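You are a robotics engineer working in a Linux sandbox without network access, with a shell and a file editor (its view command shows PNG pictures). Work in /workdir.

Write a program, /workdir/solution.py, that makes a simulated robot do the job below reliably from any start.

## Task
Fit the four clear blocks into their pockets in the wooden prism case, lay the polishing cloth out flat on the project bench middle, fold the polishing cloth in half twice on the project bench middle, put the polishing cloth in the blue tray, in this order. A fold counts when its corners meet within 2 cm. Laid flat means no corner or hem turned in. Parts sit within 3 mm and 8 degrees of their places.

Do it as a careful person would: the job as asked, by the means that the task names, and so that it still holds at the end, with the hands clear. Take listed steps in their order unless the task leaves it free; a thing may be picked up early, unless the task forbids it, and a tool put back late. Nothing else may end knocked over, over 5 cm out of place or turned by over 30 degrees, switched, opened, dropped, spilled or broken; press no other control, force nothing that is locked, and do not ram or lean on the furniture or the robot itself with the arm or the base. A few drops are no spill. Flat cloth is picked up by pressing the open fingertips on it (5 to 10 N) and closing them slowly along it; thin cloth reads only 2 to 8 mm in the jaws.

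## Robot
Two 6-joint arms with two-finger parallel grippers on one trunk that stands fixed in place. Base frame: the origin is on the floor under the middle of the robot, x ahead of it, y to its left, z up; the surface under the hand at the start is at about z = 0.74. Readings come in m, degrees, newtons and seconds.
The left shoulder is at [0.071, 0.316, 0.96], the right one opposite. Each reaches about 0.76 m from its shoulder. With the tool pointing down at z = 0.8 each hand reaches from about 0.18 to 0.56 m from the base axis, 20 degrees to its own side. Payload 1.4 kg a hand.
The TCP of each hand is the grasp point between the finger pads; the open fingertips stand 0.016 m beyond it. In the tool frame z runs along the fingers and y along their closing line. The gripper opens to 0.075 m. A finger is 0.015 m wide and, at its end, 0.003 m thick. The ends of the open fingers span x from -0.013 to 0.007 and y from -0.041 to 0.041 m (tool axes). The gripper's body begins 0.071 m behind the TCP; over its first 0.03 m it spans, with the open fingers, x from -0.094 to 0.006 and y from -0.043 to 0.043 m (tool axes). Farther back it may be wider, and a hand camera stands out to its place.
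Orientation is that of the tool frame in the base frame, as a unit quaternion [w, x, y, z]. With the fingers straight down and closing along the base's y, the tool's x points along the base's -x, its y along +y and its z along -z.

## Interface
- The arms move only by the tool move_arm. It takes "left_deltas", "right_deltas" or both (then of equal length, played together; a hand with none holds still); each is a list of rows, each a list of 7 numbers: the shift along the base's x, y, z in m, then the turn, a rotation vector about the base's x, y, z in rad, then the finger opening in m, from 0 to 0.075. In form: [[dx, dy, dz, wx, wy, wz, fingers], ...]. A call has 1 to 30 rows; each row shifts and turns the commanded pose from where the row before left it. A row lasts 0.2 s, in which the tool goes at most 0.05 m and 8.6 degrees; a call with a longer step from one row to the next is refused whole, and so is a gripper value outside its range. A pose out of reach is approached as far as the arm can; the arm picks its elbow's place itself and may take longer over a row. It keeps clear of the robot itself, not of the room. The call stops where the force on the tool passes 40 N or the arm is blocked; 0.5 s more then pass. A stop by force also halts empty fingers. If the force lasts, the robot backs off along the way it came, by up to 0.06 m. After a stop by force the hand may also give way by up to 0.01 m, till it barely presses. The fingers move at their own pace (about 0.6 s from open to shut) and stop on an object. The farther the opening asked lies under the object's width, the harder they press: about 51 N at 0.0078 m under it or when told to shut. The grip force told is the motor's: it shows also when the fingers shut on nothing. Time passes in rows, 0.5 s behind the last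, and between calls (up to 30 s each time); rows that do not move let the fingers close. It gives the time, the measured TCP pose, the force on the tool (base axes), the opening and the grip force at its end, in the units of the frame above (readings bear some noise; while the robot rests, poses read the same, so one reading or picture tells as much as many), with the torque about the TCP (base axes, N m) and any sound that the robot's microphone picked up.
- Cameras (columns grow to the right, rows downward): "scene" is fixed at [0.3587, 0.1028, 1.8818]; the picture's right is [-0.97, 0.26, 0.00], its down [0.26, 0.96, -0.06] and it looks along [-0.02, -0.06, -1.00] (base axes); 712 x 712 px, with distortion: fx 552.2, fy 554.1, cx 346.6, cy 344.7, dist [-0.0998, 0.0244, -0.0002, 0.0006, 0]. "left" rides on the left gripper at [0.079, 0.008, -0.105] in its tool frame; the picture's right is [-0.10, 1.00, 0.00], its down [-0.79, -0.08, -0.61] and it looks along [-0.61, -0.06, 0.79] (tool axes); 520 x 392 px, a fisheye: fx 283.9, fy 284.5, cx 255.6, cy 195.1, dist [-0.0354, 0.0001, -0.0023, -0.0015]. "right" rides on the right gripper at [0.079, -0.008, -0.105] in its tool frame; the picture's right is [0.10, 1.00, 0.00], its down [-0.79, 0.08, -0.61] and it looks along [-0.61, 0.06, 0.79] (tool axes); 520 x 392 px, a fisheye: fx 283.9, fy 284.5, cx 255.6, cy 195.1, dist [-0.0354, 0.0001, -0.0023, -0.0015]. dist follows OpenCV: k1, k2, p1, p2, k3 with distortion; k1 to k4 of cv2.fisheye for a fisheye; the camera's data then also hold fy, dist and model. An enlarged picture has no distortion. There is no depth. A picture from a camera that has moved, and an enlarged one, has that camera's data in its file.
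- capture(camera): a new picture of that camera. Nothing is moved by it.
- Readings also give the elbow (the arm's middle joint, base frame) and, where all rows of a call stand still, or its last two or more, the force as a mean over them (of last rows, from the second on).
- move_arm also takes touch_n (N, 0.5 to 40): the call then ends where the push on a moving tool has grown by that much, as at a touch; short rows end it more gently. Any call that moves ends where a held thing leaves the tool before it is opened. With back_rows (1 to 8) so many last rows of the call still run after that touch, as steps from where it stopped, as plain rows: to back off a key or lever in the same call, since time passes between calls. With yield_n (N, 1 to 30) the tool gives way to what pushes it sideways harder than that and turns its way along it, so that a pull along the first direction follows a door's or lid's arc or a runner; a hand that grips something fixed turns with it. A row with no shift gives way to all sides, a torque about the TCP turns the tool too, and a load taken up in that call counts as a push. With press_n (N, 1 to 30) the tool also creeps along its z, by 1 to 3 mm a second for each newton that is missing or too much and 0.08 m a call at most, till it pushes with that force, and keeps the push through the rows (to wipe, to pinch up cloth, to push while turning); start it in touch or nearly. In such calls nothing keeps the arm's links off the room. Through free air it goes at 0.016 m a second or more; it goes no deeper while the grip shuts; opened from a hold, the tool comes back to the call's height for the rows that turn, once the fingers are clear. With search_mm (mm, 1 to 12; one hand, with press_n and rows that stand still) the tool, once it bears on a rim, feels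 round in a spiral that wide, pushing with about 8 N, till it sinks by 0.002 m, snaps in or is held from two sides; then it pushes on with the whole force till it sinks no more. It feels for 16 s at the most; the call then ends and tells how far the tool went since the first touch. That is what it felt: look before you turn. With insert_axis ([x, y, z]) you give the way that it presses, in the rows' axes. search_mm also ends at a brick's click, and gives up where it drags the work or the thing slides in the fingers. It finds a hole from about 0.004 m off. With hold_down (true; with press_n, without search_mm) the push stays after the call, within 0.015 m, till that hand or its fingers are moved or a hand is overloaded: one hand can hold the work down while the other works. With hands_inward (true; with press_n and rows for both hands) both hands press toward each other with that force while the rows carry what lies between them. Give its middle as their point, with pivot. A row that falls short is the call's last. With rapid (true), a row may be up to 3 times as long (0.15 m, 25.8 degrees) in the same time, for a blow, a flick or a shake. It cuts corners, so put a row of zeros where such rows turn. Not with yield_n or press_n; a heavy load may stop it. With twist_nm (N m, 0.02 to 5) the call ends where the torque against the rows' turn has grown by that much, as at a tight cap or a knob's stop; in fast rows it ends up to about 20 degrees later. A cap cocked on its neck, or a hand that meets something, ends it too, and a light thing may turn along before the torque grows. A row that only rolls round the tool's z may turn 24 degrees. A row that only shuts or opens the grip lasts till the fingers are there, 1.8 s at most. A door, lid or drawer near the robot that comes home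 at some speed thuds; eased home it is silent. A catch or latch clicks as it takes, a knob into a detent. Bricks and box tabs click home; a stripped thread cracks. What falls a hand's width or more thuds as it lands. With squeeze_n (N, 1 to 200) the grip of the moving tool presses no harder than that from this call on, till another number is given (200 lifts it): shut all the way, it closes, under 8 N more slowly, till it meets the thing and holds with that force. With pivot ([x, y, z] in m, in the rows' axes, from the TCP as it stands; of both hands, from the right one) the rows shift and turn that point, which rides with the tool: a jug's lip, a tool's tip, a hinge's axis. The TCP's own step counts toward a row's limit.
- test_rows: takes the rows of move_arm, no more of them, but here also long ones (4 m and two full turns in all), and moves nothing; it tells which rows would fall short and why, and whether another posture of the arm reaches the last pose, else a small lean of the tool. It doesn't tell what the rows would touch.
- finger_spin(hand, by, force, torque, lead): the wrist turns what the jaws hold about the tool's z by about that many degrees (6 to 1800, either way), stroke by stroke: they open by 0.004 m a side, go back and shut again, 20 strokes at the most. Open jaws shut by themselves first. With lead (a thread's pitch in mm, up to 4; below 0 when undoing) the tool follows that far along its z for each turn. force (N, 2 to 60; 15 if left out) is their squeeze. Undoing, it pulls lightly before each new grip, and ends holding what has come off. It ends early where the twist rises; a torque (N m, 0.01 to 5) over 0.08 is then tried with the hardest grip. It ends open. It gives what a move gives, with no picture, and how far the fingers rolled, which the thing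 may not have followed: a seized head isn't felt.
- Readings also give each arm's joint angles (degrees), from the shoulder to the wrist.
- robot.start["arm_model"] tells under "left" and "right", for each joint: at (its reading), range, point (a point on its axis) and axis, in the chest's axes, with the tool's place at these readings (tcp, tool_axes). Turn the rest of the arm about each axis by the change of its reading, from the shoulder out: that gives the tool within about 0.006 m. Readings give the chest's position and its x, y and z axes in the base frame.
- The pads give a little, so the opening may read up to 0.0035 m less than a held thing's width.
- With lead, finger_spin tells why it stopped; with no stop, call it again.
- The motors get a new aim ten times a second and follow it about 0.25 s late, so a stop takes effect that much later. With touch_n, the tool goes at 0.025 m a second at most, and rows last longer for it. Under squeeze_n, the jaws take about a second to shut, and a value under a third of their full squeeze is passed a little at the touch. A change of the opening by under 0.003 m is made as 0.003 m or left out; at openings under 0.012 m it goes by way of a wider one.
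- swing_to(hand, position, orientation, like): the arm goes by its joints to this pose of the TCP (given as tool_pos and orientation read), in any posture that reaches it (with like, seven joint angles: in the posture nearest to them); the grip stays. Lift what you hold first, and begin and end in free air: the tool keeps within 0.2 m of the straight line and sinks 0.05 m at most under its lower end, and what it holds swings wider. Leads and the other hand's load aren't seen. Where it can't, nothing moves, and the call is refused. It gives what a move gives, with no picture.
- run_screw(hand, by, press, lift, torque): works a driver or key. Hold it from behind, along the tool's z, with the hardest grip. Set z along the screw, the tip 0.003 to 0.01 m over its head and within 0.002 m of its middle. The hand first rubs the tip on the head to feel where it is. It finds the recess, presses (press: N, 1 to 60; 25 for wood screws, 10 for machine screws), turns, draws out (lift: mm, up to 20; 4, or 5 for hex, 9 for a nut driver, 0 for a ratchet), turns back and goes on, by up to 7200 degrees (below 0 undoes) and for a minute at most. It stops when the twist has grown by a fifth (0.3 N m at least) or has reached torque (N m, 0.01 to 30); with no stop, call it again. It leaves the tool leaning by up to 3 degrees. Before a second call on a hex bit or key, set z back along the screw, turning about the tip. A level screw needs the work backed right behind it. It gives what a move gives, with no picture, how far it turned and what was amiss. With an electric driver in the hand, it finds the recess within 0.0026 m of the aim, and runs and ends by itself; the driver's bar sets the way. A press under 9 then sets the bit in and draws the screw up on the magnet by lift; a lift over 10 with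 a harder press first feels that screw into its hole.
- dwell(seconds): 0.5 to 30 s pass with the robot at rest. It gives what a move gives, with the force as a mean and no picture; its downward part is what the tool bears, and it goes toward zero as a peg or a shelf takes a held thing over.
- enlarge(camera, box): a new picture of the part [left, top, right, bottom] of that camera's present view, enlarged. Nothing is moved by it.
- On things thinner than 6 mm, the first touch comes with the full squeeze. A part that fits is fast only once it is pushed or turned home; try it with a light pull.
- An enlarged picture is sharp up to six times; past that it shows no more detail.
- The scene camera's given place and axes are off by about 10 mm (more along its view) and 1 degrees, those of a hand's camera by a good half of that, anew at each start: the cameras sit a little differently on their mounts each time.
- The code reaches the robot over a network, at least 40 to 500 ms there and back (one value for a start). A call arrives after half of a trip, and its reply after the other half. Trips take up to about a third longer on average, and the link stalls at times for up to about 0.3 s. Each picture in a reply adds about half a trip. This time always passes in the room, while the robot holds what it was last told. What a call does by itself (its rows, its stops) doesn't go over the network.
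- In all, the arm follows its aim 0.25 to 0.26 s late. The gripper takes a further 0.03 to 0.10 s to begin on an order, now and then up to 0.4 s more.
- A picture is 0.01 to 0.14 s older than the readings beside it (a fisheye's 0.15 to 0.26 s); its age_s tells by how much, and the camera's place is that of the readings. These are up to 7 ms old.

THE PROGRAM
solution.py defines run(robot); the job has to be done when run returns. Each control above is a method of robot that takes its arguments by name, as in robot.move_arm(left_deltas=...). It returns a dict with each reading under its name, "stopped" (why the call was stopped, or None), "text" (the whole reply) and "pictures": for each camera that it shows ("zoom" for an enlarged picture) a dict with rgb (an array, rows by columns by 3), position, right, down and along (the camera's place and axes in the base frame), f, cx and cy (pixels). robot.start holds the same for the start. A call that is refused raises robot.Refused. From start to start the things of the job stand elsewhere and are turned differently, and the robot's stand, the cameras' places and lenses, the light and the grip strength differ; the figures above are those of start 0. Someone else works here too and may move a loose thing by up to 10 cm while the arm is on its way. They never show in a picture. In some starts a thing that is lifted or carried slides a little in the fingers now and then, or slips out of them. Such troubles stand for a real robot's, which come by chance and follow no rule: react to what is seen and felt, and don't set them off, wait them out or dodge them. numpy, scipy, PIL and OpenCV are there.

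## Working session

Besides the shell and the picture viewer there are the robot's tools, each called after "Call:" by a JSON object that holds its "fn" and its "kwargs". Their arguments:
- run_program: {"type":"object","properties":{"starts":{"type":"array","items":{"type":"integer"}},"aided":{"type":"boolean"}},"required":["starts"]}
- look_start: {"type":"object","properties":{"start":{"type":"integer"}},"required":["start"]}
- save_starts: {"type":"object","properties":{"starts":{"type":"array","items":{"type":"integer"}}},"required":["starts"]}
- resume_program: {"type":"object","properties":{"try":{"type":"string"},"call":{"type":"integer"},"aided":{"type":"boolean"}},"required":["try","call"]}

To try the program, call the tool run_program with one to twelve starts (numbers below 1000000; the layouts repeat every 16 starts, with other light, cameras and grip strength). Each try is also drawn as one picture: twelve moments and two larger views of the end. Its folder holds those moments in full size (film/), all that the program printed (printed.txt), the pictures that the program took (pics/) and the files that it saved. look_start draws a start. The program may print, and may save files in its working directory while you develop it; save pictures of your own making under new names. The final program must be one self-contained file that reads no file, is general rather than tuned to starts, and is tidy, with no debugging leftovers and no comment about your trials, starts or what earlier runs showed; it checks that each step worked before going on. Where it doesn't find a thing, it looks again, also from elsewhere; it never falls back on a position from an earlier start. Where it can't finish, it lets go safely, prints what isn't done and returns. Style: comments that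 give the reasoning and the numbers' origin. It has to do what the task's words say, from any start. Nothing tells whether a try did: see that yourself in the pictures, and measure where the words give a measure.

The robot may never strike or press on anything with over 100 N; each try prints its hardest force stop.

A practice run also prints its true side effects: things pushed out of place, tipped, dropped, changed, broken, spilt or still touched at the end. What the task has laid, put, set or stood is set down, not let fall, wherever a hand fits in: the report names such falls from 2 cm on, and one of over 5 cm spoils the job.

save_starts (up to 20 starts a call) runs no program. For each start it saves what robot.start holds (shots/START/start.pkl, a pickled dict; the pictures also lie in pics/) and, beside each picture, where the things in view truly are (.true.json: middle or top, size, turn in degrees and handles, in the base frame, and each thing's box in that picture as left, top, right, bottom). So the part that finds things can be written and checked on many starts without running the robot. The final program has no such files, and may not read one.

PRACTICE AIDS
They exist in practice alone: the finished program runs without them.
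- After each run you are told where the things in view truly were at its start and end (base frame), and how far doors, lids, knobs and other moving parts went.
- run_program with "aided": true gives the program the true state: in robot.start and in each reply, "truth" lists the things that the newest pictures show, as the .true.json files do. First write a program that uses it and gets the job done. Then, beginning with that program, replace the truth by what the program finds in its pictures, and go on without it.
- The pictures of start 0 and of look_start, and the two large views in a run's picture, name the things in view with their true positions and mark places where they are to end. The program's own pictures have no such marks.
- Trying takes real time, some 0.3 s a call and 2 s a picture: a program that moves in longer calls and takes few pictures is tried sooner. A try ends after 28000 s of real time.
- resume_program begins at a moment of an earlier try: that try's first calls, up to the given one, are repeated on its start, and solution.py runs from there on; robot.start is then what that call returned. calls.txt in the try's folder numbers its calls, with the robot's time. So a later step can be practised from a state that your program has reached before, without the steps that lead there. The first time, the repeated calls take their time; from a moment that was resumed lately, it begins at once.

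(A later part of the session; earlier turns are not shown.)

```bash
cd /workdir; cat src/l_clothjob.py
```

```text
# ---------------------------------------------------------------------------
# The cloth: laying it out, folding it, and putting it away
# ---------------------------------------------------------------------------

NEARLY_OPEN = 0.72
ROUNDS = 17
TAUT = 0.014        # a hand that draws cloth taut under its fingertips lags its aim by this much
SQUARE = np.array([[1, 1, 0], [-1, 1, 0], [-1, -1, 0], [1, -1, 0]]) * SIDE / 2

# How the hands take the line to be folded: how far from its ends, with what opening and push,
# and between which readings the jaws hold all plies.
Pinch = namedtuple("Pinch", "inset span force least most")
ONE_PLY = Pinch(0.012, 0.043, 10.0, 0.0007, OPEN)
TWO_PLIES = Pinch(0.016, 0.054, 15.0, 0.00205, 0.0052)

# How the folded cloth is laid: where its middle is to be, the crease's heading, to which side of that the hands
# draw it (1: left), how far their wrists are tipped that way, and over what distance they come down.
Lay = namedtuple("Lay", "middle heading way roll run")


class ClothJob(ClothHands):
    def __init__(self, place):
        super().__init__(place)
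        self.left, self.right = self.rig.hands
        self.lane = None        # where the cloth's middle is to be while it is being laid out
        self.tray_moved = np.zeros(3)
        self.surround = None
        self.let_go_at = []     # (place, worth as a corner) where the hands last held the cloth
        self.trail = None       # the direction in which it trailed from there
        self.hems = []          # for each hem by which it was hung while nearly open, whether that was the near one

    def look(self):
        """How the cloth lies, by an enlarged picture with the arms out of the way."""
        for board_in_view in (False, False, True):
            self.place.park(board_in_view)
            plan = self.place.bench_map(self.rig.look())
            for blob in blobs_in(ndimage.binary_opening(plan.logs[..., 0] - plan.logs[..., 1] > CLOTH_RED, iterations=3), 0.004, plan.step)[:1]:
                surround = (hull_of(plan.xy[blob])[:, None] + arc(0.035, 0, 315, 7)).reshape(-1, 2)
                self.surround = at_height(surround, BENCH_Z)
                lie = Lie(self.rig.look(None, self.surround), surround.min(0) - 0.015, surround.max(0) + 0.015, plan.bare[0] - plan.bare[1])
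                self.rig.robot.note('lie', tag=self.tag, low=surround.min(0), high=surround.max(0)); truth_log(self.rig, self.tag, lie)
                return lie
        raise Trouble("the cloth can't be seen")

    def still_lies(self, lie):
        """Someone may have moved the cloth while the hands were on their way."""
        return lie.strayed(self.rig.look(None, self.surround)) < 0.0004

    def find_tray(self):
        for board_in_view in (False, True):
            self.place.park(board_in_view)
            found = self.place.find(TRAY)
            if found:
                return self.place.enter(TRAY, found[0])
        raise Trouble("the tray can't be seen")

    def slide_tray(self, shift):
        """Takes the tray by the middle of its right wall and slides it along the bench; says whether it came along."""
        rig, hand, T = self.rig, self.right, self.find_tray()
        yaw = wrap(yaw_of(T), math.pi / 2)
        wall = T[:3, 3] + along(yaw - math.pi / 2) * (TRAY_SIDE / 2 - 0.002) + 0.011 * EZ
        self.facing_play = 3 * DEG
        self.hover(self.poses_for({hand: Goal(wall, yaw)})[1], 0.035)
        if fit_shape(TRAY, T, [rig.look()], (0.004,), LEVEL * 1e-4)[1] < 0.2:
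            log('   tray gone')  #dev
            return False        # someone has moved it meanwhile
        self.lead({hand: Goal(wall, yaw)}, speed=0.08)
        rig.set_grip(hand, 0, rows=5)
        log('   tray grip', hand.opening, hand.force)  #dev
        held, start = 0.001 < hand.opening < 0.008, hand.at[:3, 3]      # its wall reads 2.7 mm
        if held:
            self.lead({hand: Goal(wall + shift, yaw)}, speed=0.1)
            self.tray_moved += (hand.at[:3, 3] - start) * vec(1, 1, 0)
        rig.set_grip(hand, 0.035, rows=3)
        self.lead({hand: goal_of(raised(hand.aim, 0.07))._replace(lean=None)})
        return held and np.linalg.norm((self.find_tray()[:3, 3] - T[:3, 3] - shift)[:2]) < 0.02

    def make_room(self):
        """Chooses a lane for laying out. The bench's middle is to the robot's left, so the lane is as far to the
        right of it as the right arm's reach demands. The tray is slid aside if it is in the way."""
        room = self.room
        self.place.survey()
        room.things.pop("cloth", None)
        rim = at_height(round_the_rim(SQUARE[:, :2] * 1.06, 0.02)[0], 0.005)
        # The hands can't begin to lay the cloth down nearer than 0.215 m, and must draw it out by some centimetres.
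        x, middle = max(0.26, room.front + 0.025) + SIDE / 2, room.left - 0.59

        def fault(lane):
            reach = np.linalg.norm((lane + SQUARE[3] - self.right.shoulder)[:2])
            return (((lane[1] - middle) / 0.06) ** 2 + (max(0, reach - 0.59) / 0.02) ** 2
                    + 8 * (1 - room.clearance(lane + rim, ("tray",), bench=False) / 0.03) ** 2)

        self.lane = min((vec(x, middle + aside, BENCH_Z) for aside in np.arange(-0.11, 0.045, 0.005)), key=fault)
        for _ in range(3):
            tray = apply(self.place.pose_of(TRAY), at_height(round_the_rim(TRAY.outline, 0.01)[0], 0.01))
            # Cloth that is pinched off its corners hangs out by up to 7 cm. The bench is 1.19 m long.
            shift = max(self.lane[1] - SIDE / 2 - 0.08 - tray[:, 1].max(), room.left - 1.18 - tray[:, 1].min()) * EY
            while shift[1] < 0 and min(room.clearance(tray + shift * share, ("tray",), bench=False) for share in (0.3, 0.65, 1)) < 0.004:
                shift[1] += 0.01
            log('lane', self.lane[:2], 'middle', room.left - 0.59, 'shift', shift, list(room.things))  #dev
            if shift[1] > -0.02 or self.slide_tray(shift):
                return

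    def tray_back(self):
        for _ in range(3):
            if np.linalg.norm(self.tray_moved) > 0.015:
                self.slide_tray(-self.tray_moved)
        if np.linalg.norm(self.tray_moved) > 0.04:
            raise Trouble("the tray can't be slid back")

    # Laying out. Hung from two points and drawn over the bench, a cloth trails its true corners last,
    # and they lie open. Hung from two neighbouring corners, it comes down flat.

    def choose_tips(self, lie):
        """The two tips that are likeliest to be neighbouring corners: their worth, the facing across
        the line between them, and the poses for pinching them."""
        rated = []
        for tip in lie.tips():
            held = [worth for place, worth in self.let_go_at if np.linalg.norm(place - tip.place) < 0.07 and lie.share < 0.85]
            worth = min([tip.clean] + held)
            score = 2 * worth - sum(np.linalg.norm(place - tip.place) < 0.03 for place in self.missed)
            if self.trail is not None and lie.share < 0.7:
                behind = lie.rim @ self.trail
                score += 0.8 * ((tip.place @ self.trail - behind.min()) / np.ptp(behind)) ** 2
            rated.append((tip.place, worth, score, bool(held) and worth < 0.3))
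        options = []
        for (a, worth_a, score_a, stale_a), (b, worth_b, score_b, stale_b) in itertools.permutations(rated, 2):
            distance, facing = np.linalg.norm(b - a), wrap(heading(b - a) - math.pi / 2)
            if 0.15 < distance < 0.43 and abs(facing) < 105 * DEG:
                score = score_a + score_b - 3 * (stale_a and stale_b and lie.share < 0.7) + 2 * math.exp(-((distance - SIDE) / 0.1) ** 2)
                if lie.share > 0.3:     # a hem is straight, and the hands lay best going away from the robot
                    score += math.exp(-(lie.bulge(a, b) / 0.03) ** 2) - 3 * ((lie.middle - a) @ along(facing)[:2] > 0)
                options.append((score, (a, b), (worth_a, worth_b), facing))
        best = (-5,)
        self.facing_play = 30 * DEG
        for score, places, worths, facing in sorted(options, key=lambda option: -option[0]):
            if score < best[0]:
                break
            grips = {hand: self.grip_for(hand, lie, place, facing) for hand, place in zip((self.right, self.left), places)}
            score -= 0.2 * sum(strain for strain, _ in grips.values())
            poses = {hand: T for hand, (_, T) in grips.items()}
            if score > best[0] and space_between(*(hand.bulk(T) for hand, T in poses.items())) > 0.015:
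                best = (score, dict(zip(grips, worths)), facing, poses)
        log(' tips', [(r[0].round(3).tolist(), round(r[1], 2), round(r[2], 2), r[3]) for r in rated])
        if len(best) == 1:
            raise Trouble("no two corners of the cloth can be reached")
        log(' pair', round(best[0], 2), [fingertip(T)[:2] for T in best[3].values()], round(best[2] / DEG))
        return best[1:]

    def choose_hem(self, lie, corners):
        """Of a cloth that is nearly open, the near or the far hem, whichever has the better corners.
        Gives their worth, the facing across the hem, and the poses for pinching them."""
        self.facing_play, options = 15 * DEG, []
        for a, b in itertools.permutations(corners, 2):
            facing = wrap(heading(b - a) - math.pi / 2)
            if np.linalg.norm(b - a) < 1.1 * SIDE and abs(facing) < 50 * DEG:
                grips = {hand: self.grip_for(hand, lie, lie.rim_from(place)[0], facing) for hand, place in zip((self.right, self.left), (a, b))}
                # With both fingertips on the cloth, a pinch is 31 mm from a corner that is sound.
                flaws = vec(*(np.linalg.norm(fingertip(T)[:2] - place) - 0.031 for (_, T), place in zip(grips.values(), (a, b))))
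                # The corners that trail come to lie open, so the hems take turns. The near one is best taken last:
                # its pinches leave it a little short, as the inner ply of the second fold should be.
                near = (a + b)[0] / 2 < lie.middle[0]
                cost = (flaws.max() + flaws.sum() + 0.002 * sum(strain for strain, _ in grips.values())
                        + 0.02 * self.hems.count(near) + 0.02 * (self.hems[-1:] == [near]) - 0.01 * near)
                options.append((cost, {hand: float(flaw < 0.012) for hand, flaw in zip(grips, flaws)}, facing, {hand: T for hand, (_, T) in grips.items()}))
                log('  hem', ((a + b) / 2).round(2), (flaws * 1e3).round(), round(cost, 3))  #dev
        return min(options, key=lambda option: option[0])[1:]

    def hang(self, lie, worths, facing, poses):
        """Lifts the cloth by two pinches, stretches it, and draws it out along the lane."""
        self.rig.robot.note('pair', G=list(poses.values()))
        hands, tips = list(poses), {hand: fingertip(T) for hand, T in poses.items()}
        self.hover(poses)
        if not self.still_lies(lie):
            return
        if not self.pinch(poses):
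            self.missed += [tips[hand][:2] for hand in hands if not self.holds(hand)]
            self.undo_pinch({hand: np.zeros(3) for hand in hands}); log(' missed')
            return
        # A pinched hem that is turned over stays turned in, so the hands draw the cloth the way it leaves them.
        # A heap is drawn toward the robot, which leaves its true corners where they are best taken next.
        way = 1 if lie.share > 0.3 and (lie.middle - tips[self.right][:2]) @ along(facing)[:2] < 0 else -1
        last = self.lane[0] + SIDE / 2 - 0.005 if way > 0 else max(0.255, self.room.front + 0.04)
        first = last - way * 0.385
        twist = {hand: wrap(stance_of(T)[0] - facing) for hand, T in poses.items()}
        # It is the cloth that is to come down on the lane, wherever the pinches are in it.
        aside = ((tips[self.left] + tips[self.right])[:2] / 2 - lie.middle) @ along(facing + math.pi / 2)[:2]
        y = self.lane[1] + np.clip(aside, -0.035, 0.05) * (lie.share > NEARLY_OPEN)

        def station(x, z, span):
            return {hand: Goal(vec(x, y + hand.sign * span / 2, BENCH_Z + z), twist[hand]) for hand in hands}

        span = np.linalg.norm(tips[self.left] - tips[self.right]) - PINCH_SPAN
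        inward = along(facing + math.pi / 2) * PINCH_SPAN / 2
        self.lead({hand: Goal(tips[hand] + 0.09 * EZ - 0.04 * way * along(facing) - hand.sign * inward, facing + twist[hand]) for hand in hands},
                  station(first + 0.11 * way, 0.37, span), speed=0.16)
        span = self.stretch(span)
        # The cloth hangs 0.29 to 0.33 m long, and up to 7 cm less under a pinch that is not at a corner.
        # Its lower hem must meet the bench at a shallow slant, or it is tucked under.
        low = station(first + 0.16 * way, 0.265, span) if min(worths.values()) > 0.5 else station(first + 0.21 * way, 0.215, span)
        end = station(last, 0.006, min(span, SIDE - 0.03))
        if not self.lead(station(first, 0.345, span), station(first, 0.315, span), low, station(last - 0.02 * way, 0.02, min(span, SIDE - 0.03)), end):
            self.lead(end)
        log(' laid', way, round(span, 3), [hand.opening for hand in hands], list(worths.values()))
        self.let_go_at = [(fingertip(hand.at)[:2], worths[hand]) for hand in hands]
        self.trail, self.missed = vec(-way, 0), []
        self.hems = self.hems + [way < 0] if lie.share > NEARLY_OPEN else []
        self.undo_pinch({hand: EY * hand.sign * (span < SIDE - 0.04) for hand in hands})

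    def iron(self, lie, corner):
        """Smooths out a corner that is curled: the jaws open on the cloth, so that one finger pins it
        while the other wipes outward. Says whether a hand could reach."""
        foot = lie.rim_from(corner)[0]
        short = np.linalg.norm(corner - foot)
        outward = unit(at_height([corner - foot + 0.012 * unit(corner - lie.middle)], 0)[0])
        tip = at_height([foot], BENCH_Z)[0] - outward * np.clip(short + 0.008, 0.03, 0.04)
        strain, hand, T = self.across([tip, tip + outward * 0.035], outward)
        log(' iron', hand.side, round(strain, 1), corner.round(2), round(short * 1e3))  #dev
        if strain > 12 or self.room.clearance(at_height([corner], BENCH_Z + 0.004) + outward * 0.025, bench=False) < 0.012:
            return False
        self.rig.robot.note('pair', G=[T])  #dev
        self.stroke(hand, T, outward, (0.014, OPEN), 7)
        return True

    def lay_out(self):
        """Gives the cloth's lie once it is flat."""
        ironed = 0
        for attempt in range(ROUNDS):
            self.tag = f'r{attempt}'
            lie = self.look()
            if lie.share < NEARLY_OPEN:
                self.hang(lie, *self.choose_tips(lie))
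                continue
            corners = lie.full_square()
            gaps = cdist(corners, lie.rim).min(1)
            log('  gaps', corners.round(2).tolist(), (gaps * 1e3).round(), round(lie.shortfall(corners) * 1e3))
            if lie.shortfall(corners) < 0.0105 + 0.0006 * attempt:
                return lie
            if ironed < 2 and 0.009 < gaps.max() < 0.03 and self.iron(lie, corners[gaps.argmax()]):
                ironed += 1
            else:
                ironed = 0
                self.hang(lie, *self.choose_hem(lie, corners))
        raise Trouble("the cloth won't lie flat")

    def centre(self, lie):
        """Draws the flat cloth by its left hem onto the bench's middle, as far as there is room."""
        corners = at_height(lie.full_square(), BENCH_Z)
        middle, rim = corners.mean(0), at_height(lie.rim[::15], BENCH_Z + 0.005)
        want = vec(self.room.front + 0.24, self.room.left - 0.59, BENCH_Z) - middle
        pull = np.sign(want) * np.maximum(0, np.abs(want) - 0.025)
        pull[0] = max(pull[0], 0.41 - middle[0]) * (pull[0] < 0)
        while pull[1] > 0.01 and self.room.clearance(rim + pull, ("tray",), bench=False) < 0.012:
            pull[1] -= 0.005
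        log(' centre', want, pull)
        if pull[1] > 0.015:
            right, left = halving_line(corners[:, :2], 90 * DEG)
            facing = heading(left - right)
            hem = left - along(facing) * 0.018 + along(facing + math.pi / 2) * np.clip(-pull[0] / pull[1], 0, 0.6) * SIDE / 2
            self.shove({self.left: (hem, [facing - math.pi])}, middle, middle + pull)
            self.tag = 'centred'
            return self.look()
        return lie

    def even_out(self, lie):
        """A cloth that has been crumpled lies a little askew, and its folds would too. Draws its short diagonal taut."""
        short, long = lie.diagonals()
        middle, lack = at_height([lie.middle], BENCH_Z)[0], np.linalg.norm(long) - np.linalg.norm(short)
        log(' askew', round(lack * 1e3, 1), short.round(2))
        if lack < 0.003:
            return lie
        self.shove({hand: (middle + unit(short) * hand.sign * 0.175, ANY_FACING) for hand in (self.right, self.left)},
                   middle, middle, spread=lack / 2 + TAUT, span=0.05)
        self.tag = 'evened'
        return self.look()

    # Folding. The hands pinch both ends of the line to be folded, lift it till the halves hang
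    # side by side, and draw these out on the bench.

    def fold_way(self, ends, pinch, lay):
        """The stations from the pinch to the finished fold."""
        middle, angle = (ends[0] + ends[1]) / 2, heading(ends[1] - ends[0])
        span = np.linalg.norm(ends[1] - ends[0]) - 2 * pinch.inset
        onward = along(lay.heading + math.pi / 2) * lay.way
        end = lay.middle + onward * (SIDE / 4 - pinch.span / 2)
        start = end - onward * (lay.run + 0.03)

        def station(point, z, angle, roll):
            return {hand: Goal(point + EZ * z + along(angle) * hand.sign * span / 2, angle, -lay.way * roll) for hand in (self.right, self.left)}

        # The halves hang 0.15 to 0.165 m long.
        return ([station(middle, 0, angle, 0), station(middle, 0.07, angle, lay.roll / 3),
                 station((middle + start) / 2, 0.185, (angle + lay.heading) / 2, lay.roll)]
                + [station(end - onward * back, z, lay.heading, lay.roll)
                   for back, z in ((lay.run + 0.03, 0.18), (lay.run, 0.158), (0.6 * lay.run, 0.115), (0.02, 0.02), (0, 0.008))])

    def fold(self, lie, direction, pinch, lays, at_hems):
        """Folds the cloth along its middle line of about this direction; says whether that was carried out.
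        The hand `at_hems` has the end where the plies are loose, and is the one that may miss some."""
        ends = halving_line(lie.quadrangle()[0], direction)
        self.facing_play, strain = 8 * DEG, math.inf
        for lay in lays:
            option = self.steady(self.fold_way(ends, pinch, lay))
            if option[0] < strain - 2:
                strain, stations = option
                chosen = lay  #dev
            if strain < 8:
                break
        log(' fold', round(strain, 1), pinch.span, at_hems.side, chosen, [(round(g.facing / DEG), round(g.lean / DEG)) for g in stations[0].values()])
        poses = self.poses_for(stations[0])[1]
        self.rig.robot.note('pair', G=list(poses.values()))
        self.hover(poses, pinch.span)
        if not self.still_lies(lie):
            return False
        held = self.pinch(poses, pinch.force) and pinch.least < at_hems.opening < pinch.most
        fold_log(self.rig, 'up', poses)
        if held:
            self.lead(*stations[1:4])       # and a moment for the halves to hang still
            fold_log(self.rig, 'hang', {h: h.aim for h in poses})
            self.lead(*stations[4:])
            self.let_go(*poses, span=0.026)
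        else:
            self.undo_pinch({hand: np.zeros(3) for hand in poses}, pinch.span)
        return held

    def is_folded(self, lie, length, width, within):
        """Whether the outline is a rectangle of this size; plies that are out of place show at its edges."""
        corners, flaw = lie.quadrangle()
        return max(flaw, np.abs(np.sort(side_lengths(corners)) - (width, width, length, length)).max()) < within

    def turn_strip(self, lie, to, clockwise):
        """The hands lay a fold best toward the robot, so the cloth is given a quarter turn after the first."""
        right, left = halving_line(lie.quadrangle()[0], 90 * DEG)
        middle, axis = (right + left) / 2, heading(left - right)
        # Turning the other way, the right hand goes far, and reaches only if it stays near the middle.
        arm = along(axis) * 0.115 if clockwise else along(axis) * 0.075 + along(axis - math.pi / 2) * 0.048
        self.shove({hand: (middle + arm * hand.sign, ANY_FACING) for hand in (self.right, self.left)},
                   middle, to, (5 if clockwise else 185) * DEG - axis, span=OPEN if clockwise else 0.05)
        self.tag = 'turned'
        return self.look()

    def smooth_strip(self, lie, to):
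        """Draws out the ridge that a pinch has left across the turned strip, and brings it back to its place."""
        near, far = halving_line(lie.quadrangle()[0], 5 * DEG)
        middle, axis = (near + far) / 2, heading(far - near)
        self.shove({hand: (middle + along(axis) * hand.sign * 0.1, ANY_FACING) for hand in (self.right, self.left)},
                   middle, to, 5 * DEG - axis, max(0, SIDE - np.sort(side_lengths(lie.quadrangle()[0]))[2]) / 2 + TAUT)
        self.tag = 'turned'
        return self.look()

    def fold_twice(self, lie):
        """Gives the lie of the cloth folded twice, or None if a fold has gone wrong."""
        # What is askew in the flat cloth leaves the upper ply short at one end. The second fold shortens it
        # more, as it goes round the other. That end is to come to the bottom, where rubbing draws it out.
        clockwise = lie.diagonals()[0][0] < 0
        lie = self.even_out(lie)
        lays = [Lay(vec(0.42, lie.middle[1], BENCH_Z), 90 * DEG, 1, roll * DEG, 0.24) for roll in (30, 20)]
        y = np.clip(0.11, lie.middle[1] - 0.05, lie.middle[1]) - 0.02
        if not self.fold(lie, 90 * DEG, ONE_PLY, lays, self.right):
            return None
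        self.tag = 'fold1'
        lie = self.look()
        if not self.is_folded(lie, SIDE, SIDE / 2, 0.022):
            return None
        to = vec(max(0.43, self.room.front + 0.19), y, BENCH_Z)
        lie = self.turn_strip(lie, to, clockwise)
        lays = [Lay(vec(x, y, BENCH_Z), angle * DEG, 1, roll * DEG, 0.22) for roll in (32, 24) for angle in (100, 90) for x in (0.41, 0.39)]
        # Which way the cloth buckles between the jaws goes by their span, so each attempt has another.
        for span in (0.054, 0.05, 0.06, 0.056, 0.047, 0.065):
            folded = self.fold(lie, 105 * DEG, TWO_PLIES._replace(span=span), lays, self.right if clockwise else self.left)
            self.tag = 'fold2' if folded else 'turned'
            lie = self.look()
            if folded:
                return lie if self.is_folded(lie, SIDE / 2, SIDE / 2, 0.032) else None
            lie = self.smooth_strip(lie, to)
        return None

    def lay_out_and_fold(self):
        for _ in range(3):
            lie = self.fold_twice(self.centre(self.lay_out()))
            if lie:
                return lie
        raise Trouble("the folds come out crooked")

    # Putting away

    def put_away(self, lie):
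        """Draws the folded cloth by its last crease over the tray's rim, so that the loose plies trail."""
        toward_crease = 190 * DEG
        for attempt in range(7):
            T = self.find_tray()
            tray, yaw = T[:3, 3], wrap(yaw_of(T), math.pi / 2)
            inward = along(yaw - math.pi / 2)
            beyond = outside_by(TRAY.outline, apply(inverse(T), at_height(lie.rim, BENCH_Z)))
            log('  beyond', round(beyond.max() * 1e3))  #dev
            if beyond.max() < -0.004:
                return
            back, crease = halving_line(lie.quadrangle()[0], toward_crease)
            askew = wrap(heading(inward) - heading(crease - back))
            if abs(askew) > 22 * DEG and beyond.min() > 0 and attempt < 3:
                middle = (back + crease) / 2
                to = tray - inward * max(0.27, min(0.33, (tray - middle) @ inward))
                hand = min(self.rig.hands, key=lambda hand: max(np.linalg.norm(place - hand.shoulder) for place in (middle, to)))
                self.shove({hand: (middle, ANY_FACING)}, middle, to, 1.15 * askew)     # it slips by some of the turn
                toward_crease = heading(crease - back) + 0.9 * askew
                self.tag = 'shoved'  #dev
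            else:
                self.drag_in(crease + unit(back - crease) * 0.018, heading(crease - back), tray, inward)
                toward_crease = heading(inward)
                self.tag = 'tray'  #dev
            lie = self.look()
        raise Trouble("the cloth won't go into the tray")

    def drag_in(self, tip, direction, tray, inward):
        """Pinches the crease at `tip`, with one finger beyond it, and leads it to the tray's far side."""
        self.facing_play = 8 * DEG
        inside = (tip - tray) @ inward
        marks = [(out, z) for out, z in ((-0.145, 0.05), (-0.08, 0.05), (0, 0.035)) if out > inside] + [(0.078, 0.02), (0.078, 0.008)]
        tip = tip + EZ * 0.004 * (inside > -TRAY_SIDE / 2)      # the tray's floor
        _, stations = min((self.steady([{hand: Goal(tip, direction + math.pi / 2)}]
                                       + [{hand: Goal(tray + inward * out + EZ * z, heading(inward) + math.pi / 2)} for out, z in marks])
                           for hand in self.rig.hands), key=lambda option: option[0])
        poses = self.poses_for(stations[0])[1]
        self.rig.robot.note('pair', G=list(poses.values()))  #dev
        self.hover(poses, 0.046)
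        self.pinch(poses, TWO_PLIES.force)
        if min(hand.opening for hand in poses) < TWO_PLIES.least:
            self.undo_pinch({hand: np.zeros(3) for hand in poses}, 0.042)
        else:
            self.lead(*stations[1:], speed=0.08)
            self.let_go(*poses)
```

```bash
cd /workdir; cat src/j_cloth.py src/k_clothhands.py src/m_run.py
```

```text
# ---------------------------------------------------------------------------
# Seeing the cloth
# ---------------------------------------------------------------------------

SIDE = 0.35

Tip = namedtuple("Tip", "place inward clean")      # clean: from 0 to 1, how like a corner of the cloth it is


def redness(rgb):
    return np.log((rgb[..., 0] + 8) / (rgb[..., 1] + 8))


def line_through(points):
    """The line that fits the points: their middle, its direction from first to last, and how far they stray."""
    middle = points.mean(0)
    _, spreads, axes = np.linalg.svd(points - middle, full_matrices=False)
    return middle, axes[0] * np.sign(axes[0] @ (points[-1] - points[0])), spreads[1] / math.sqrt(len(points))


class Lie:
    """How the cloth lies, by its outline seen from above."""

    def __init__(self, view, low, high, bare=0.05):
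        """`bare` is the redness of the bench."""
        self.bounds, self.bare = (low, high), bare
        self.plan, mask = self.cloth_in(view)
        plan = self.plan
        self.cloth_at_first = mask
        core = blobs_in(ndimage.binary_opening(mask, iterations=5), 0.003, plan.step)
        if not core:
            raise Trouble("the cloth can't be seen")
        self.mask = ndimage.binary_fill_holes(ndimage.binary_dilation(core[0], iterations=15, mask=ndimage.binary_opening(mask)))
        contour = max(cv2.findContours(self.mask.astype(np.uint8), cv2.RETR_EXTERNAL, cv2.CHAIN_APPROX_NONE)[0], key=len)
        if cv2.contourArea(contour, oriented=True) < 0:
            contour = np.ascontiguousarray(contour[::-1])
        self.rim = plan.place(contour[:, 0])        # anticlockwise
        self.vertices = plan.place(cv2.approxPolyDP(contour, 5, True)[:, 0])
        self.share = self.mask.sum() * plan.step ** 2 / SIDE ** 2
        self.middle = plan.xy[self.mask].mean(0)
        self.depths = cv2.distanceTransform(self.mask.astype(np.uint8), cv2.DIST_L2, 5) * plan.step

    def cloth_in(self, view):
        plan = Plan(view, *self.bounds, 0.001, BENCH_Z + 0.002)
        return plan, plan.seen & (redness(cv2.GaussianBlur(plan.rgb, (0, 0), 0.8)) > self.bare + CLOTH_RED)

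    def strayed(self, view):
        """The area of cloth that a later view shows outside this outline; parts of it may be hidden."""
        outside = self.cloth_in(view)[1] & ~ndimage.binary_dilation(self.cloth_at_first, iterations=3)
        return ndimage.binary_opening(outside).sum() * self.plan.step ** 2

    def depth(self, points):
        """How far points lie inside the outline; 0 outside."""
        return sample(self.depths, (np.asarray(points)[..., :2] - self.plan.low) / self.plan.step)

    def rim_from(self, point):
        return np.roll(self.rim, -np.linalg.norm(self.rim - point, axis=1).argmin(), 0)

    def tips(self):
        """The pointed places of the outline. At a corner of the cloth two straight hems meet squarely."""
        tips = []
        for point in self.vertices:
            rim = self.rim_from(point)
            (a, onward, stray_a), (b, back, stray_b) = line_through(rim[6:55]), line_through(rim[-6:-55:-1])
            angle = (heading(back) - heading(onward)) % (2 * math.pi)
            if 0 < angle < 145 * DEG:
                meeting = a + onward * cross2(b - a, back) / cross2(onward, back)
                blunt = np.linalg.norm(rim - meeting, axis=1).min()
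                clean = math.exp(-((angle - 90 * DEG) / (22 * DEG)) ** 2 - ((stray_a + stray_b) / 0.005) ** 2 - (blunt / 0.011) ** 2)
                tips.append(Tip(meeting if blunt < 0.005 else point, unit(onward + back), clean))
        return tips

    def bulge(self, a, b):
        """How far the shorter stretch of the outline between two of its points strays from a straight line."""
        rim = self.rim_from(a)
        end = np.linalg.norm(rim - b, axis=1).argmin()
        return min(np.abs(cross2(part - a, unit(b - a))).max() for part in (rim[:end + 1], rim[end:]))

    def quadrangle(self):
        """The four corners (anticlockwise) at which lines along the outline's sides meet, and how far
        that figure and the outline are apart at the worst place."""
        corners = cv2.boxPoints(cv2.minAreaRect(self.rim.astype(np.float32))).astype(float)
        corners = corners[::int(np.sign(cross2(corners[1] - corners[0], corners[2] - corners[1])))]
        for _ in range(3):
            lines = []
            for a, b in zip(corners, np.roll(corners, -1, 0)):
                nearest = cdist(np.linspace(a, b, 41)[4:-4], self.rim).argmin(1)
                lines.append(line_through(self.rim[nearest])[:2])
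            corners = np.array([p + u * cross2(q - p, v) / (cross2(u, v) + 1e-9) for (p, u), (q, v) in zip(lines[-1:] + lines, lines)])
        return corners, self.shortfall(corners)

    def full_square(self):
        """The corners (anticlockwise) of the cloth's full square, laid along as much of the outline as can be."""
        def misfit(placing):
            beyond = np.abs((self.rim[::4] - placing[:2]) @ turn(EZ * placing[2])[:2, :2]).max(1) - SIDE / 2
            return (np.minimum(np.abs(beyond), 0.008) + np.maximum(beyond, 0) / 2).mean()

        placings = []
        for yaw in np.arange(0, 90, 1.5) * DEG:
            axes = turn(EZ * yaw)[:2, :2]
            flush = np.array([(self.rim @ axes).min(0) + SIDE / 2 + 0.002, (self.rim @ axes).max(0) - SIDE / 2 - 0.002])
            placings += [np.r_[axes @ middle, yaw] for middle in itertools.product(*flush.T)]
        first = min(placings, key=misfit)
        best = minimize(misfit, first, method="Nelder-Mead", options={"initial_simplex": first + np.r_[np.zeros((1, 3)), np.diag([0.003, 0.003, 0.02])]}).x
        return np.array([best[:2] + along(best[2] + angle * DEG)[:2] * SIDE / math.sqrt(2) for angle in (45, 135, 225, 315)])

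    def diagonals(self):
        """Of a flat cloth, the short and the long diagonal, each from right to left."""
        corners = at_height([self.rim_from(corner)[0] for corner in self.full_square()], BENCH_Z)
        return sorted((way * np.sign(way[1]) for way in corners[2:] - corners[:2]), key=np.linalg.norm)

    def shortfall(self, corners):
        """How far a figure with these corners and the outline are apart at the worst place."""
        apart = cdist(np.linspace(corners, np.roll(corners, -1, 0), 100).reshape(-1, 2), self.rim)
        return max(apart.min(0).max(), apart.min(1).max())


def side_lengths(corners):
    return np.linalg.norm(np.roll(corners, -1, 0) - corners, axis=1)


def halving_line(corners, direction):
    """The middles of the two opposite sides whose connection runs most nearly in this direction."""
    middles = at_height((corners + np.roll(corners, -1, 0)) / 2, BENCH_Z)
    first = max(range(4), key=lambda i: unit(middles[i - 2] - middles[i]) @ along(direction))
    return middles[first], middles[first - 2]


# ---------------------------------------------------------------------------
# Handling cloth. Moves are given for the fingertips; the hands lean as their reach demands.
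# ---------------------------------------------------------------------------

FINGERTIP = vec(0.004, 0, TIP)
PINCH_SPAN = 0.04       # a narrower pinch often fails to raise a pleat in this cloth
PINCH_FORCE = 8.0
ANY_FACING = np.arange(-150, 151, 30) * DEG

# Where the fingertips are to be. `roll` tips the wrist to the right of `facing`; `lean` is free if not given.
Goal = namedtuple("Goal", "tip facing roll lean", defaults=(0.0, None))


def fingertip(T):
    return apply(T, FINGERTIP)


def tip_pose(goal, facing, lean):
    R = turn(along(facing) * goal.roll) @ tool_axes(facing, lean)
    return pose(R, goal.tip - R @ FINGERTIP)


def goal_of(T):
    facing, roll = wrap(heading(T[:3, 1]) - math.pi / 2), math.asin(T[2, 1])
    return Goal(fingertip(T), facing, roll, math.atan2(T[:3, 2] @ along(facing), -T[2, 2] / math.cos(roll)))


def stance_of(T):
    return vec(*goal_of(T)[1::2])


class ClothHands:
    def __init__(self, place):
        self.place, self.rig, self.room = place, place.rig, place.room
        self.facing_play = 30 * DEG     # how freely a hand may turn off the facing of its goal
        self.missed = []                # where pinches came up empty since the cloth was last laid

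    def strain(self, hand, goal, stance, other=None):
        """How awkward a stance (facing, lean) is at a goal; from 50 on it can't be taken.
        `other` is the bulk of the other arm."""
        T = tip_pose(goal, *stance)
        q = hand.joints(T)
        margins = vec((spare(q) - 2 * DEG) / (12 * DEG), self_clearance(q) / 0.02,
                      (self.room.body_clearance(hand, T) - 0.005) / 0.02,
                      1 if other is None else (space_between(hand.bulk(T), other) - 0.015) / 0.04)
        leaning = (stance[1] - 10 * DEG) / (40 * DEG) if goal.lean is None else (stance[1] - goal.lean) / (8 * DEG)
        return ((wrap(stance[0] - goal.facing) / self.facing_play) ** 2 + leaning ** 2
                + 3 * (np.maximum(0, 1 - margins) ** 2).sum() + 50 * (margins.min() < 0))

    def best_stance(self, hand, goal, near=None, other=None):
        """(strain, stance) at a goal; the search starts from the stance `near`."""
        def best_of(stances):
            return min((self.strain(hand, goal, stance, other), *stance) for stance in stances)

        best = best_of([(goal.facing, goal.lean or 0.0)] + ([] if near is None else [near]))
        if best[0] > 50 or near is None:
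            best = min(best, best_of(itertools.product(goal.facing + vec(-50, -25, 0, 25, 50) * DEG, np.arange(-16, 90, 11) * DEG)))
        for step in vec(8, 4, 2) * DEG:
            while (nearby := best_of(best[1:] + step * np.array([[1, 0], [-1, 0], [0, 1], [0, -1]])))[0] < best[0]:
                best = nearby
        return best[0], vec(*best[1:])

    def poses_for(self, goals, near=None):
        """The summed strain and the tool poses for {hand: goal}, with the arms clear of each other."""
        stances, strains = {hand: near and stance_of(near[hand]) for hand in goals}, {}
        bulks = {}
        for hand in list(goals) * len(goals):
            other = next((bulk for owner, bulk in bulks.items() if owner is not hand), None)
            strains[hand], stances[hand] = self.best_stance(hand, goals[hand], stances[hand], other)
            bulks[hand] = hand.bulk(tip_pose(goals[hand], *stances[hand]))
            if len(bulks) == 2 and space_between(*bulks.values()) > 0.055:
                break
        return sum(strains.values()), {hand: tip_pose(goals[hand], *stances[hand]) for hand in goals}

    def steady(self, stations):
        """A hand that changes its lean twists what it has pinched. Finds for each hand the way round and the one
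        lean that suit all stations best; gives the strain, and the stations with that filled in."""
        options = {}
        for hand in stations[0]:
            rated = []
            for sense, lean in itertools.product((1, -1), np.arange(-20, 46, 5) * DEG):
                goals = [Goal(tip, facing + (sense < 0) * math.pi, roll * sense, lean) for tip, facing, roll, _ in (s[hand] for s in stations)]
                rated.append((sum(self.strain(hand, goal, goal[1::2]) for goal in goals) + (lean / (60 * DEG)) ** 2, goals))
            options[hand] = [(strain, goals, [hand.bulk(tip_pose(goal, *goal[1::2])) for goal in goals])
                             for strain, goals in sorted(rated, key=lambda option: option[0])[:12]]

        def together(pair):
            spaces = [space_between(*bulks) for bulks in zip(*(option[2] for option in pair))] if len(pair) == 2 else []
            return sum(option[0] for option in pair) + sum(3 * max(0, 1 - (space - 0.015) / 0.04) ** 2 + 50 * (space < 0.015) for space in spaces)

        best = min(itertools.product(*options.values()), key=together)
        return together(best), [dict(zip(options, goals)) for goals in zip(*(option[1] for option in best))]

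    def lead(self, *stations, speed=0.12):
        """Leads hands together through stations, each {hand: goal}. Says whether they got there."""
        hands = list(stations[0])
        poses, ways = {hand: hand.aim for hand in hands}, {hand: [] for hand in hands}
        last = np.array([np.hstack(goal_of(hand.aim)[:3]) for hand in hands])
        for station in stations:
            end = np.array([np.hstack(station[hand][:3]) for hand in hands])
            end[:, 3] = last[:, 3] + wrap(end[:, 3] - last[:, 3])
            pieces = int(max(np.linalg.norm((end - last)[:, :3], axis=1).max() / 0.06, np.abs(end - last)[:, 3].max() / (15 * DEG))) + 1
            for marks in np.linspace(last, end, pieces + 1)[1:]:
                goals = {hand: Goal(mark[:3], *mark[3:], station[hand].lean) for hand, mark in zip(hands, marks)}
                onward = self.poses_for(goals, poses)[1]
                strain = sum(self.strain(hand, goals[hand], stance_of(T)) for hand, T in onward.items())  #dev
                if strain > 50:  #dev
                    log('  strained', marks.ravel(), [stance_of(T) / DEG for T in onward.values()])
                rows = max(rows_needed(poses[hand], onward[hand], speed) for hand in hands)
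                for hand in hands:
                    ways[hand] += line(poses[hand], onward[hand], rows=rows)
                poses = onward
            last = end
        return self.follow({hand: eased(hand.aim, way) for hand, way in ways.items()})

    def follow(self, ways):
        """Plays ways to their end. The robot stops when a pleat settles in the jaws just as when it slips out;
        the hands go on in both cases, and the next picture tells how the cloth lies."""
        for _ in range(4):
            stopped = self.rig.play(ways)
            if stopped:  #dev
                log('  STOP', stopped, [l for l in self.rig.robot.last['text'].split('\n') if 'row' in l], [hand.opening for hand in ways])
            if not stopped or "left the" not in stopped:
                break
            row = np.argmin(sum(np.array([np.linalg.norm(gap(hand.at, T)[:3]) for T in way]) for hand, way in ways.items()))
            ways = {hand: way[row:] for hand, way in ways.items()}
        return not stopped

    def grip_for(self, hand, lie, point, facing):
        """(strain, pose) of the pinch nearest to a point of the outline that has both fingertips 8 mm inside it."""
        spots = at_height(box_points((-0.06, -0.06, 0), (0.06, 0.06, 0), (61, 61, 1))[:, :2] + point[:2], BENCH_Z)
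        # Leaning as far as the bench allows, a hand reaches 0.63 m from its shoulder.
        costs = np.linalg.norm(spots[:, :2] - point[:2], axis=1) + 3 * np.maximum(0, np.linalg.norm((spots - hand.shoulder)[:, :2], axis=1) - 0.63)
        for place in self.missed:
            costs += np.maximum(0, 0.02 - np.linalg.norm(spots[:, :2] - place, axis=1)) * 2
        tip, stance = spots[np.argmin(costs + (lie.depth(spots) < 0.015))], None
        for _ in range(2):
            strain, stance = self.best_stance(hand, Goal(tip, facing), stance)
            across = along(stance[0] + math.pi / 2) * (PINCH_SPAN / 2 + 0.0015)
            tip = spots[np.argmin(costs + 20 * np.maximum(0, 0.008 - np.minimum(lie.depth(spots + across), lie.depth(spots - across))))]
        T = tip_pose(Goal(tip, facing), *stance)
        blocked = self.room.clearance(apply(raised(T, 0.004), finger_points(PINCH_SPAN)), bench=False) < 0.003
        return strain + 50 * (blocked or lie.depth(tip[None])[0] < 0.004), T

    def holds(self, hand):
        """Shut on nothing the jaws read 0; one pleat of this cloth reads 1.6 mm."""
        return hand.opening > 0.0007

    def hover(self, poses, span=PINCH_SPAN):
        """Takes hands through free air to just over their pinches."""
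        goals = {hand: goal_of(raised(T, 0.085))._replace(lean=None) for hand, T in poses.items()}
        over = self.poses_for(goals, poses)[1]
        if self.rig.play({hand: free_way(self.room, hand, hand.aim, T) for hand, T in over.items()}, dict.fromkeys(over, span)):
            log('  STOP hover', [l for l in self.rig.robot.last['text'].split('\n') if 'row' in l])  #dev
            for hand in [*over, *over]:     # the arms were in each other's way
                self.place.travel(hand, over[hand], span)

    def pinch(self, poses, force=PINCH_FORCE):
        """Presses the open fingertips on the cloth and shuts them slowly; says whether they all hold it."""
        rig, poses = self.rig, dict(poses)
        self.lead({hand: goal_of(raised(T, 0.035)) for hand, T in poses.items()}, {hand: goal_of(raised(T, 0.012)) for hand, T in poses.items()})
        ways = {}
        for hand, T in poses.items():
            log('   miss', (gap(raised(T, 0.012), hand.at) * S6).round(1))
            poses[hand] = T = shifted(T, -np.clip(gap(hand.aim, hand.at)[:3], -0.004, 0.004) * vec(1, 1, 0))
            ways[hand] = line(hand.aim, T, rows=2) + line(T, hand.pressing(T, force), rows=3)
        if rig.play({hand: way + way[-1:] * 9 for hand, way in ways.items()}, {hand: hand.grip * np.r_[np.ones(6), np.linspace(1, 0, 8)] for hand in ways}):
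            log('  STOP pinch', rig.robot.last['stopped'])
            rig.play({hand: way[-1:] * 4 for hand, way in ways.items()}, {hand: np.linspace(hand.opening, 0, 4) for hand in ways})
        for hand, T in poses.items():  #dev
            log('  ', rig.robot.n, hand.side, 'shut', (gap(T, hand.at) * S6).round(1), 'F', hand.force, hand.opening, rig.robot.last[hand.side + '_grasp_force'], (stance_of(T) / DEG).round())
        self.follow({hand: line(hand.aim, T, rows=2) + [raised(T, 0.012)] for hand, T in poses.items()})
        log('   up', [hand.opening for hand in poses])
        return all(map(self.holds, poses))

    def undo_pinch(self, outward, span=PINCH_SPAN):
        """Sets pinched cloth down and opens the jaws while they press on it, which pulls the pleat flat.
        Each hand gives way in its direction `outward`, so that its inner finger stays where it is."""
        if any(fingertip(hand.aim)[2] > BENCH_Z + 0.03 for hand in outward):
            return self.let_go(*outward)
        ways, jaws = {}, np.r_[0, 0, 0, np.linspace(0.014, span + 0.004, 5), [span + 0.004] * 5]
        for hand, direction in outward.items():
            T = raised(hand.aim, BENCH_Z - fingertip(hand.aim)[2])
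            across = T[:3, 1] * (T[:3, 1] @ direction)
            steps = [shifted(T, across * opening / 2) for opening in jaws[2:9]]
            ways[hand] = [T, hand.pressing(T, PINCH_FORCE / 2)] + [hand.pressing(step, PINCH_FORCE) for step in steps]
            ways[hand] += [steps[-1]] + line(steps[-1], raised(steps[-1], 0.04), rows=3)
        if self.rig.play(ways, {hand: jaws for hand in ways}):
            log('  STOP undo', self.rig.robot.last['stopped'])
            self.let_go(*outward, span=span)

    def stretch(self, span):
        """Moves the hands apart till the cloth between them is taut, which shows as their lag behind their
        aims (about 2 N at 6 mm each). Gives the distance of the fingertips with that pull eased."""
        left, right = self.rig.hands
        apart = unit(fingertip(left.aim) - fingertip(right.aim))
        while True:
            distance = (fingertip(left.at) - fingertip(right.at)) @ apart
            lag = (fingertip(left.aim) - fingertip(right.aim)) @ apart - distance
            if lag > 0.012 or distance > 1.4 * SIDE or not (self.holds(left) and self.holds(right)):
                return distance - 0.25 * lag
            step = 0.009 + max(0, span - distance) / 2
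            if not self.lead({hand: goal_of(shifted(hand.aim, apart * hand.sign * step)) for hand in (left, right)}, speed=0.08):
                return distance

    def let_go(self, *hands, span=PINCH_SPAN):
        """Opens the jaws and draws the fingers out along themselves."""
        self.rig.play({hand: [hand.aim] * 4 for hand in hands}, {hand: np.linspace(0.014, span, 4) for hand in hands})
        self.lead({hand: goal_of(shifted(hand.aim, 0.02 * EZ - 0.04 * hand.aim[:3, 2])) for hand in hands})

    def stroke(self, hand, T, outward, strokes, force):
        """Presses the fingertips on cloth at T and works the jaws while one finger stays where it is and the
        other moves `outward`. `strokes` lists the openings gone through, in steps of about 6 mm."""
        side = np.sign(T[:3, 1] @ outward)
        self.hover({hand: T}, strokes[0])
        self.lead({hand: goal_of(raised(T, 0.035))}, {hand: goal_of(raised(T, 0.016))})
        goal, steps, jaws = goal_of(T), [], []
        for start, end in zip(strokes, strokes[1:]):
            # Tipped by 0.8 degrees, the wrist puts most of its push on the finger that stays.
            goal = goal._replace(roll=side * np.sign(end - start) * 0.8 * DEG)
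            openings = np.linspace(start, end, round(abs(end - start) / 0.006) + 1)
            steps += [tip_pose(goal._replace(tip=goal.tip + side * T[:3, 1] * abs(opening - start) / 2), goal.facing, goal.lean)
                      for opening in [*openings, end]]
            goal, jaws = goal._replace(tip=fingertip(steps[-1])), [*jaws, *openings, end]
        pressed = [hand.pressing(step, force) for step in steps]
        way = line(hand.aim, steps[0], rows=2) + line(steps[0], pressed[0], rows=2) + pressed + line(steps[-1], raised(steps[-1], 0.04), rows=4)
        self.rig.play({hand: way}, {hand: np.r_[jaws[:1] * 4, jaws, jaws[-1:] * 4]})

    def across(self, tips, direction):
        """The strain and the hand and its pose for the first of these places, with the jaws closing in this direction."""
        self.facing_play = 8 * DEG
        strain, stations = min((self.steady([{hand: Goal(tip, heading(direction) + math.pi / 2)} for tip in tips])
                                for hand in self.rig.hands), key=lambda option: option[0])
        return strain, *self.poses_for(stations[0])[1].popitem()

    def shove(self, grips, middle, to, turned=0.0, spread=0.0, span=OPEN):
        """Slides and turns cloth under the open fingertips; its plies hold to each other better than to the
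        bench. `grips` gives each hand its place on the cloth and the facings it may have there. The cloth's
        `middle` is to go `to`, and each hand moves outward by `spread` meanwhile."""
        def goal(hand, facing, share):
            carried = pose(turn(EZ * turned * share), middle + (to - middle) * share + 0.004 * EZ)
            arm = grips[hand][0] - middle
            return Goal(apply(carried, arm + unit(arm) * spread * share), facing + turned * share)

        def goals(facings, share):
            return {hand: goal(hand, facing, share) for hand, facing in zip(grips, facings)}

        self.facing_play = 5 * DEG
        handiest = [sorted(facings, key=lambda facing: sum(self.best_stance(hand, goal(hand, facing, share))[0] for share in (0, 0.5, 1)))[:3]
                    for hand, (_, facings) in grips.items()]
        facings = min(itertools.product(*handiest), key=lambda facings: sum(self.poses_for(goals(facings, share))[0] for share in (0, 0.5, 1)))
        log(' shove', [hand.side for hand in grips], round(turned / DEG), round(spread * 1e3), np.round(np.array(facings) / DEG), [round(self.poses_for(goals(facings, share))[0], 1) for share in (0, 0.5, 1)])
        reach = max(np.linalg.norm(place - middle) for place, _ in grips.values())
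        count = int(max(abs(turned) / (4.5 * DEG), (np.linalg.norm(to - middle) + abs(turned) * reach + 3 * spread) / 0.014)) + 1
        steps = []
        for share in np.arange(count + 1) / count:
            steps.append(self.poses_for(goals(facings, share), steps[-1] if steps else None)[1])
        self.hover(steps[0], span)
        self.lead({hand: goal_of(raised(T, 0.014)) for hand, T in steps[0].items()})
        ways = {}
        for hand in grips:
            pressed = [hand.pressing(step[hand], 7) for step in steps]
            ways[hand] = (line(hand.aim, steps[0][hand], rows=2) + line(steps[0][hand], pressed[0], rows=3) + pressed[1:] + pressed[-1:]
                          + line(steps[-1][hand], raised(steps[-1][hand], 0.04), rows=4))
        self.follow(ways)


# ---------------------------------------------------------------------------
# The job
# ---------------------------------------------------------------------------

def run(robot):
    place = Place(Rig(robot))
    cloth = ClothJob(place)
    to_do = ["fit the blocks into the case", "lay out the cloth and fold it twice", "put the cloth in the tray"]
    try:
        place.get_ready()
        log('ready', robot.n, _tm.time() - robot.t0)
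        BlockJob(place).work()
        log('blocks done', robot.n, _tm.time() - robot.t0)
        to_do.pop(0)
        cloth.make_room()
        lie = cloth.lay_out_and_fold()
        to_do.pop(0)
        cloth.put_away(lie)
        to_do.pop(0)
    except Exception as trouble:        # whatever it is, the hands must still be emptied and withdrawn
        print(f"Stopped, as {trouble}. Not done: {'; '.join(to_do)}.")
        log(__import__('traceback').format_exc())
    for tidy_up in (place.let_go_safely, cloth.tray_back, place.park):
        try:
            tidy_up()
        except (Trouble, robot.Refused) as trouble:
            print(f"Not tidied up, as {trouble}.")
    log('end', robot.n, _tm.time() - robot.t0)
```

```bash
cd /workdir; for s in 16 18 26; do echo "== $s"; ls runs/069_start$s; done; grep -v "^   *miss" runs/069_start16/log.txt | cut -c1-220 | head -70
```

```text
== 16
calls.txt
film
film.png
log.pkl
log.txt
pics
printed.txt
solution.py
== 18
calls.txt
film
film.png
log.pkl
log.txt
pics
printed.txt
solution.py
== 26
calls.txt
film
film.png
log.pkl
log.txt
pics
printed.txt
solution.py
find tray [ 0.4619 -0.2404  0.7466] 84.8810117221022 0.7236180904522613
find tray [ 0.4619 -0.2404  0.7465] -5.125657712990639 0.6884422110552764
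calibrated 10
find case [0.6184 0.3784 0.7377] 172.20022992151007 0.7929155313351499
find case [0.6184 0.3784 0.7378] 172.20148364249653 0.7961956521739131
calibrated 18
ready 64 204.95729875564575
find board [0.3786 0.4403 0.7475] 89.99794209609227 0.9625
stock ['triangle', 'half-round', 'oblong', 'round'] [array([0.3491, 0.4053, 0.76  ]), array([0.2773, 0.5218, 0.76  ]), array([0.4486, 0.3759, 0.76  ]), array([0.4693, 0.4826, 0.76  ])]
 spot [0.3491 0.4053 0.76  ] {'triangle': 0.76, 'half-round': 0.42, 'oblong': 0.28, 'round': 0.25}
 spot [0.2773 0.5218 0.76  ] {'triangle': 0.32, 'half-round': 0.71, 'oblong': 0.44, 'round': 0.33}
 spot [0.4486 0.3759 0.76  ] {'triangle': 0.38, 'half-round': 0.5, 'oblong': 0.81, 'round': 0.32}
 spot [0.4693 0.4826 0.76  ] {'triangle': 0.19, 'half-round': 0.23, 'oblong': 0.24, 'round': 0.77}
hardest 1.3058843836678435
options [('triangle', 2.1, True), ('half-round', 8.1, False), ('oblong', 2.8, True), ('round', 0.8, True)]
100 hover round 0.68 [-0.9432  0.3172 -0.0869 -0.1766  0.2364  2.9287]
102 down [-0.529  -0.7888 -0.3924 -0.291   0.4009 -0.0661]
103 gripped 0.0362 0.0373
106 in hand 0.84 [ 0.0945  0.0758  0.4575  0.5737 -1.3049 -0.4285]
108 case 0.84 [-0.229   0.685  -0.9717 -0.0341 -0.0106 -0.02  ]
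110 low [ 0.9969  0.1218  2.3025 -0.2567  0.0702  0.1118]
111 slid [ -0.9184  -2.8845 -11.2614   0.0851   1.3518   0.2994] 1.3
112 in [-1.6255 -2.9117 -1.4017  0.1188  1.1031  0.075 ] [2.8 0.5 2.5] [ 0.6034 -0.7974  0.    ]
hardest 1.3009694512607046
options [('triangle', 2.1, True), ('half-round', 8.0, False), ('oblong', 2.8, True)]
118 hover triangle 0.88 [ 4.2777  0.8781 -0.0497  0.0273  0.0079  0.1476]
120 down [-0.7566 -0.0539  1.1704 -0.1152  0.5418  0.1867]
121 gripped 0.0437 0.045
125 in hand 0.9 [ 0.2486 -0.0685  1.5469 -0.2769 -0.1101 -0.4373]
127 case 0.96 [ 2.4212 -3.2445  0.6679 -0.0241 -0.1285  0.7335]
129 low [ 0.4287  0.5515  1.8118 -0.2108  0.4683  0.0418]
130 slid [-4.4323  2.1547 -8.2014 -0.3331  0.4631 -0.3123] 0.0
131 in [-7.1814  1.7435 -6.4162 -0.3556  2.3312 -0.2391] [ 0.2 -0.1  1.6] [-0.797   0.6039  0.    ]
hardest 1.4052119827242084
options [('half-round', 8.1, False), ('oblong', 2.9, True)]
137 hover oblong 0.95 [ 2.2292  1.4628 -0.1785 -0.3529  0.4606  0.1687]
139 down [ 3.6887  0.4269  3.3744 -0.0181 -0.7341  0.2934]
140 gripped 0.027 0.028
find case [0.6136 0.3767 0.752 ] 172.87848647939705 0.7854671280276817
find board [0.3786 0.4403 0.7476] 89.99922842879347 0.9625
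stock ['oblong'] [array([0.4526, 0.3733, 0.76  ])]
 spot [0.4526 0.3733 0.76  ] {'oblong': 0.82}
hardest 1.1664000000000012
options [('half-round', 7.9, False), ('oblong', 2.7, True)]
158 hover oblong 0.96 [ 1.9507  1.9051 -0.1709 -0.3576  0.4612  0.229 ]
160 down [ 2.0412 -0.1266  1.9901 -0.2239  0.2861  0.1324]
161 gripped 0.027 0.028
164 in hand 0.77 [-0.1842  0.1208 -0.7743  1.3809  0.0649 -0.0504]
166 case 0.82 [ 5.4467  4.7734  0.0353 -0.0617 -0.166  -0.1937]
168 low [-1.1566 -0.1283 -2.4755 -0.3534  0.9912  0.0405]
169 slid [ -5.2095   3.326  -10.0451  -0.5784   1.3322  -0.0116] 0.0
170 in [-3.853   3.2969  0.554  -0.1917  1.2813 -0.0248] [-1.3 -0.2  2. ] [-0.6113  0.7914  0.    ]
hardest 0.10083179191606817
options [('half-round', 8.0, False)]
176 hover half-round 0.88 [ 1.5089  1.6603 -0.0579 -0.0101  0.4688 -0.3378]
178 down [ 1.4987  2.2362  0.6152 -0.4448  0.3341 -0.1154]
179 gripped 0.0532 0.056
find case [0.608  0.3795 0.7515] 174.10892927972404 0.7510548523206751
find board [0.3786 0.4402 0.7477] 90.01912494445078 1.0
stock ['half-round'] []
hardest 0.014400000000000298
options []
find case [0.608  0.3795 0.7514] 174.0934266252455 0.729957805907173
find board [0.3786 0.4402 0.7477] 90.01474744066437 1.0
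stock ['half-round'] []
hardest 0.014400000000000298
options []
find case [0.608  0.3795 0.7514] 174.10729153966057 0.7257383966244726
find board [0.3786 0.4403 0.7476] 90.01366080393305 1.0
stock ['half-round'] []
```

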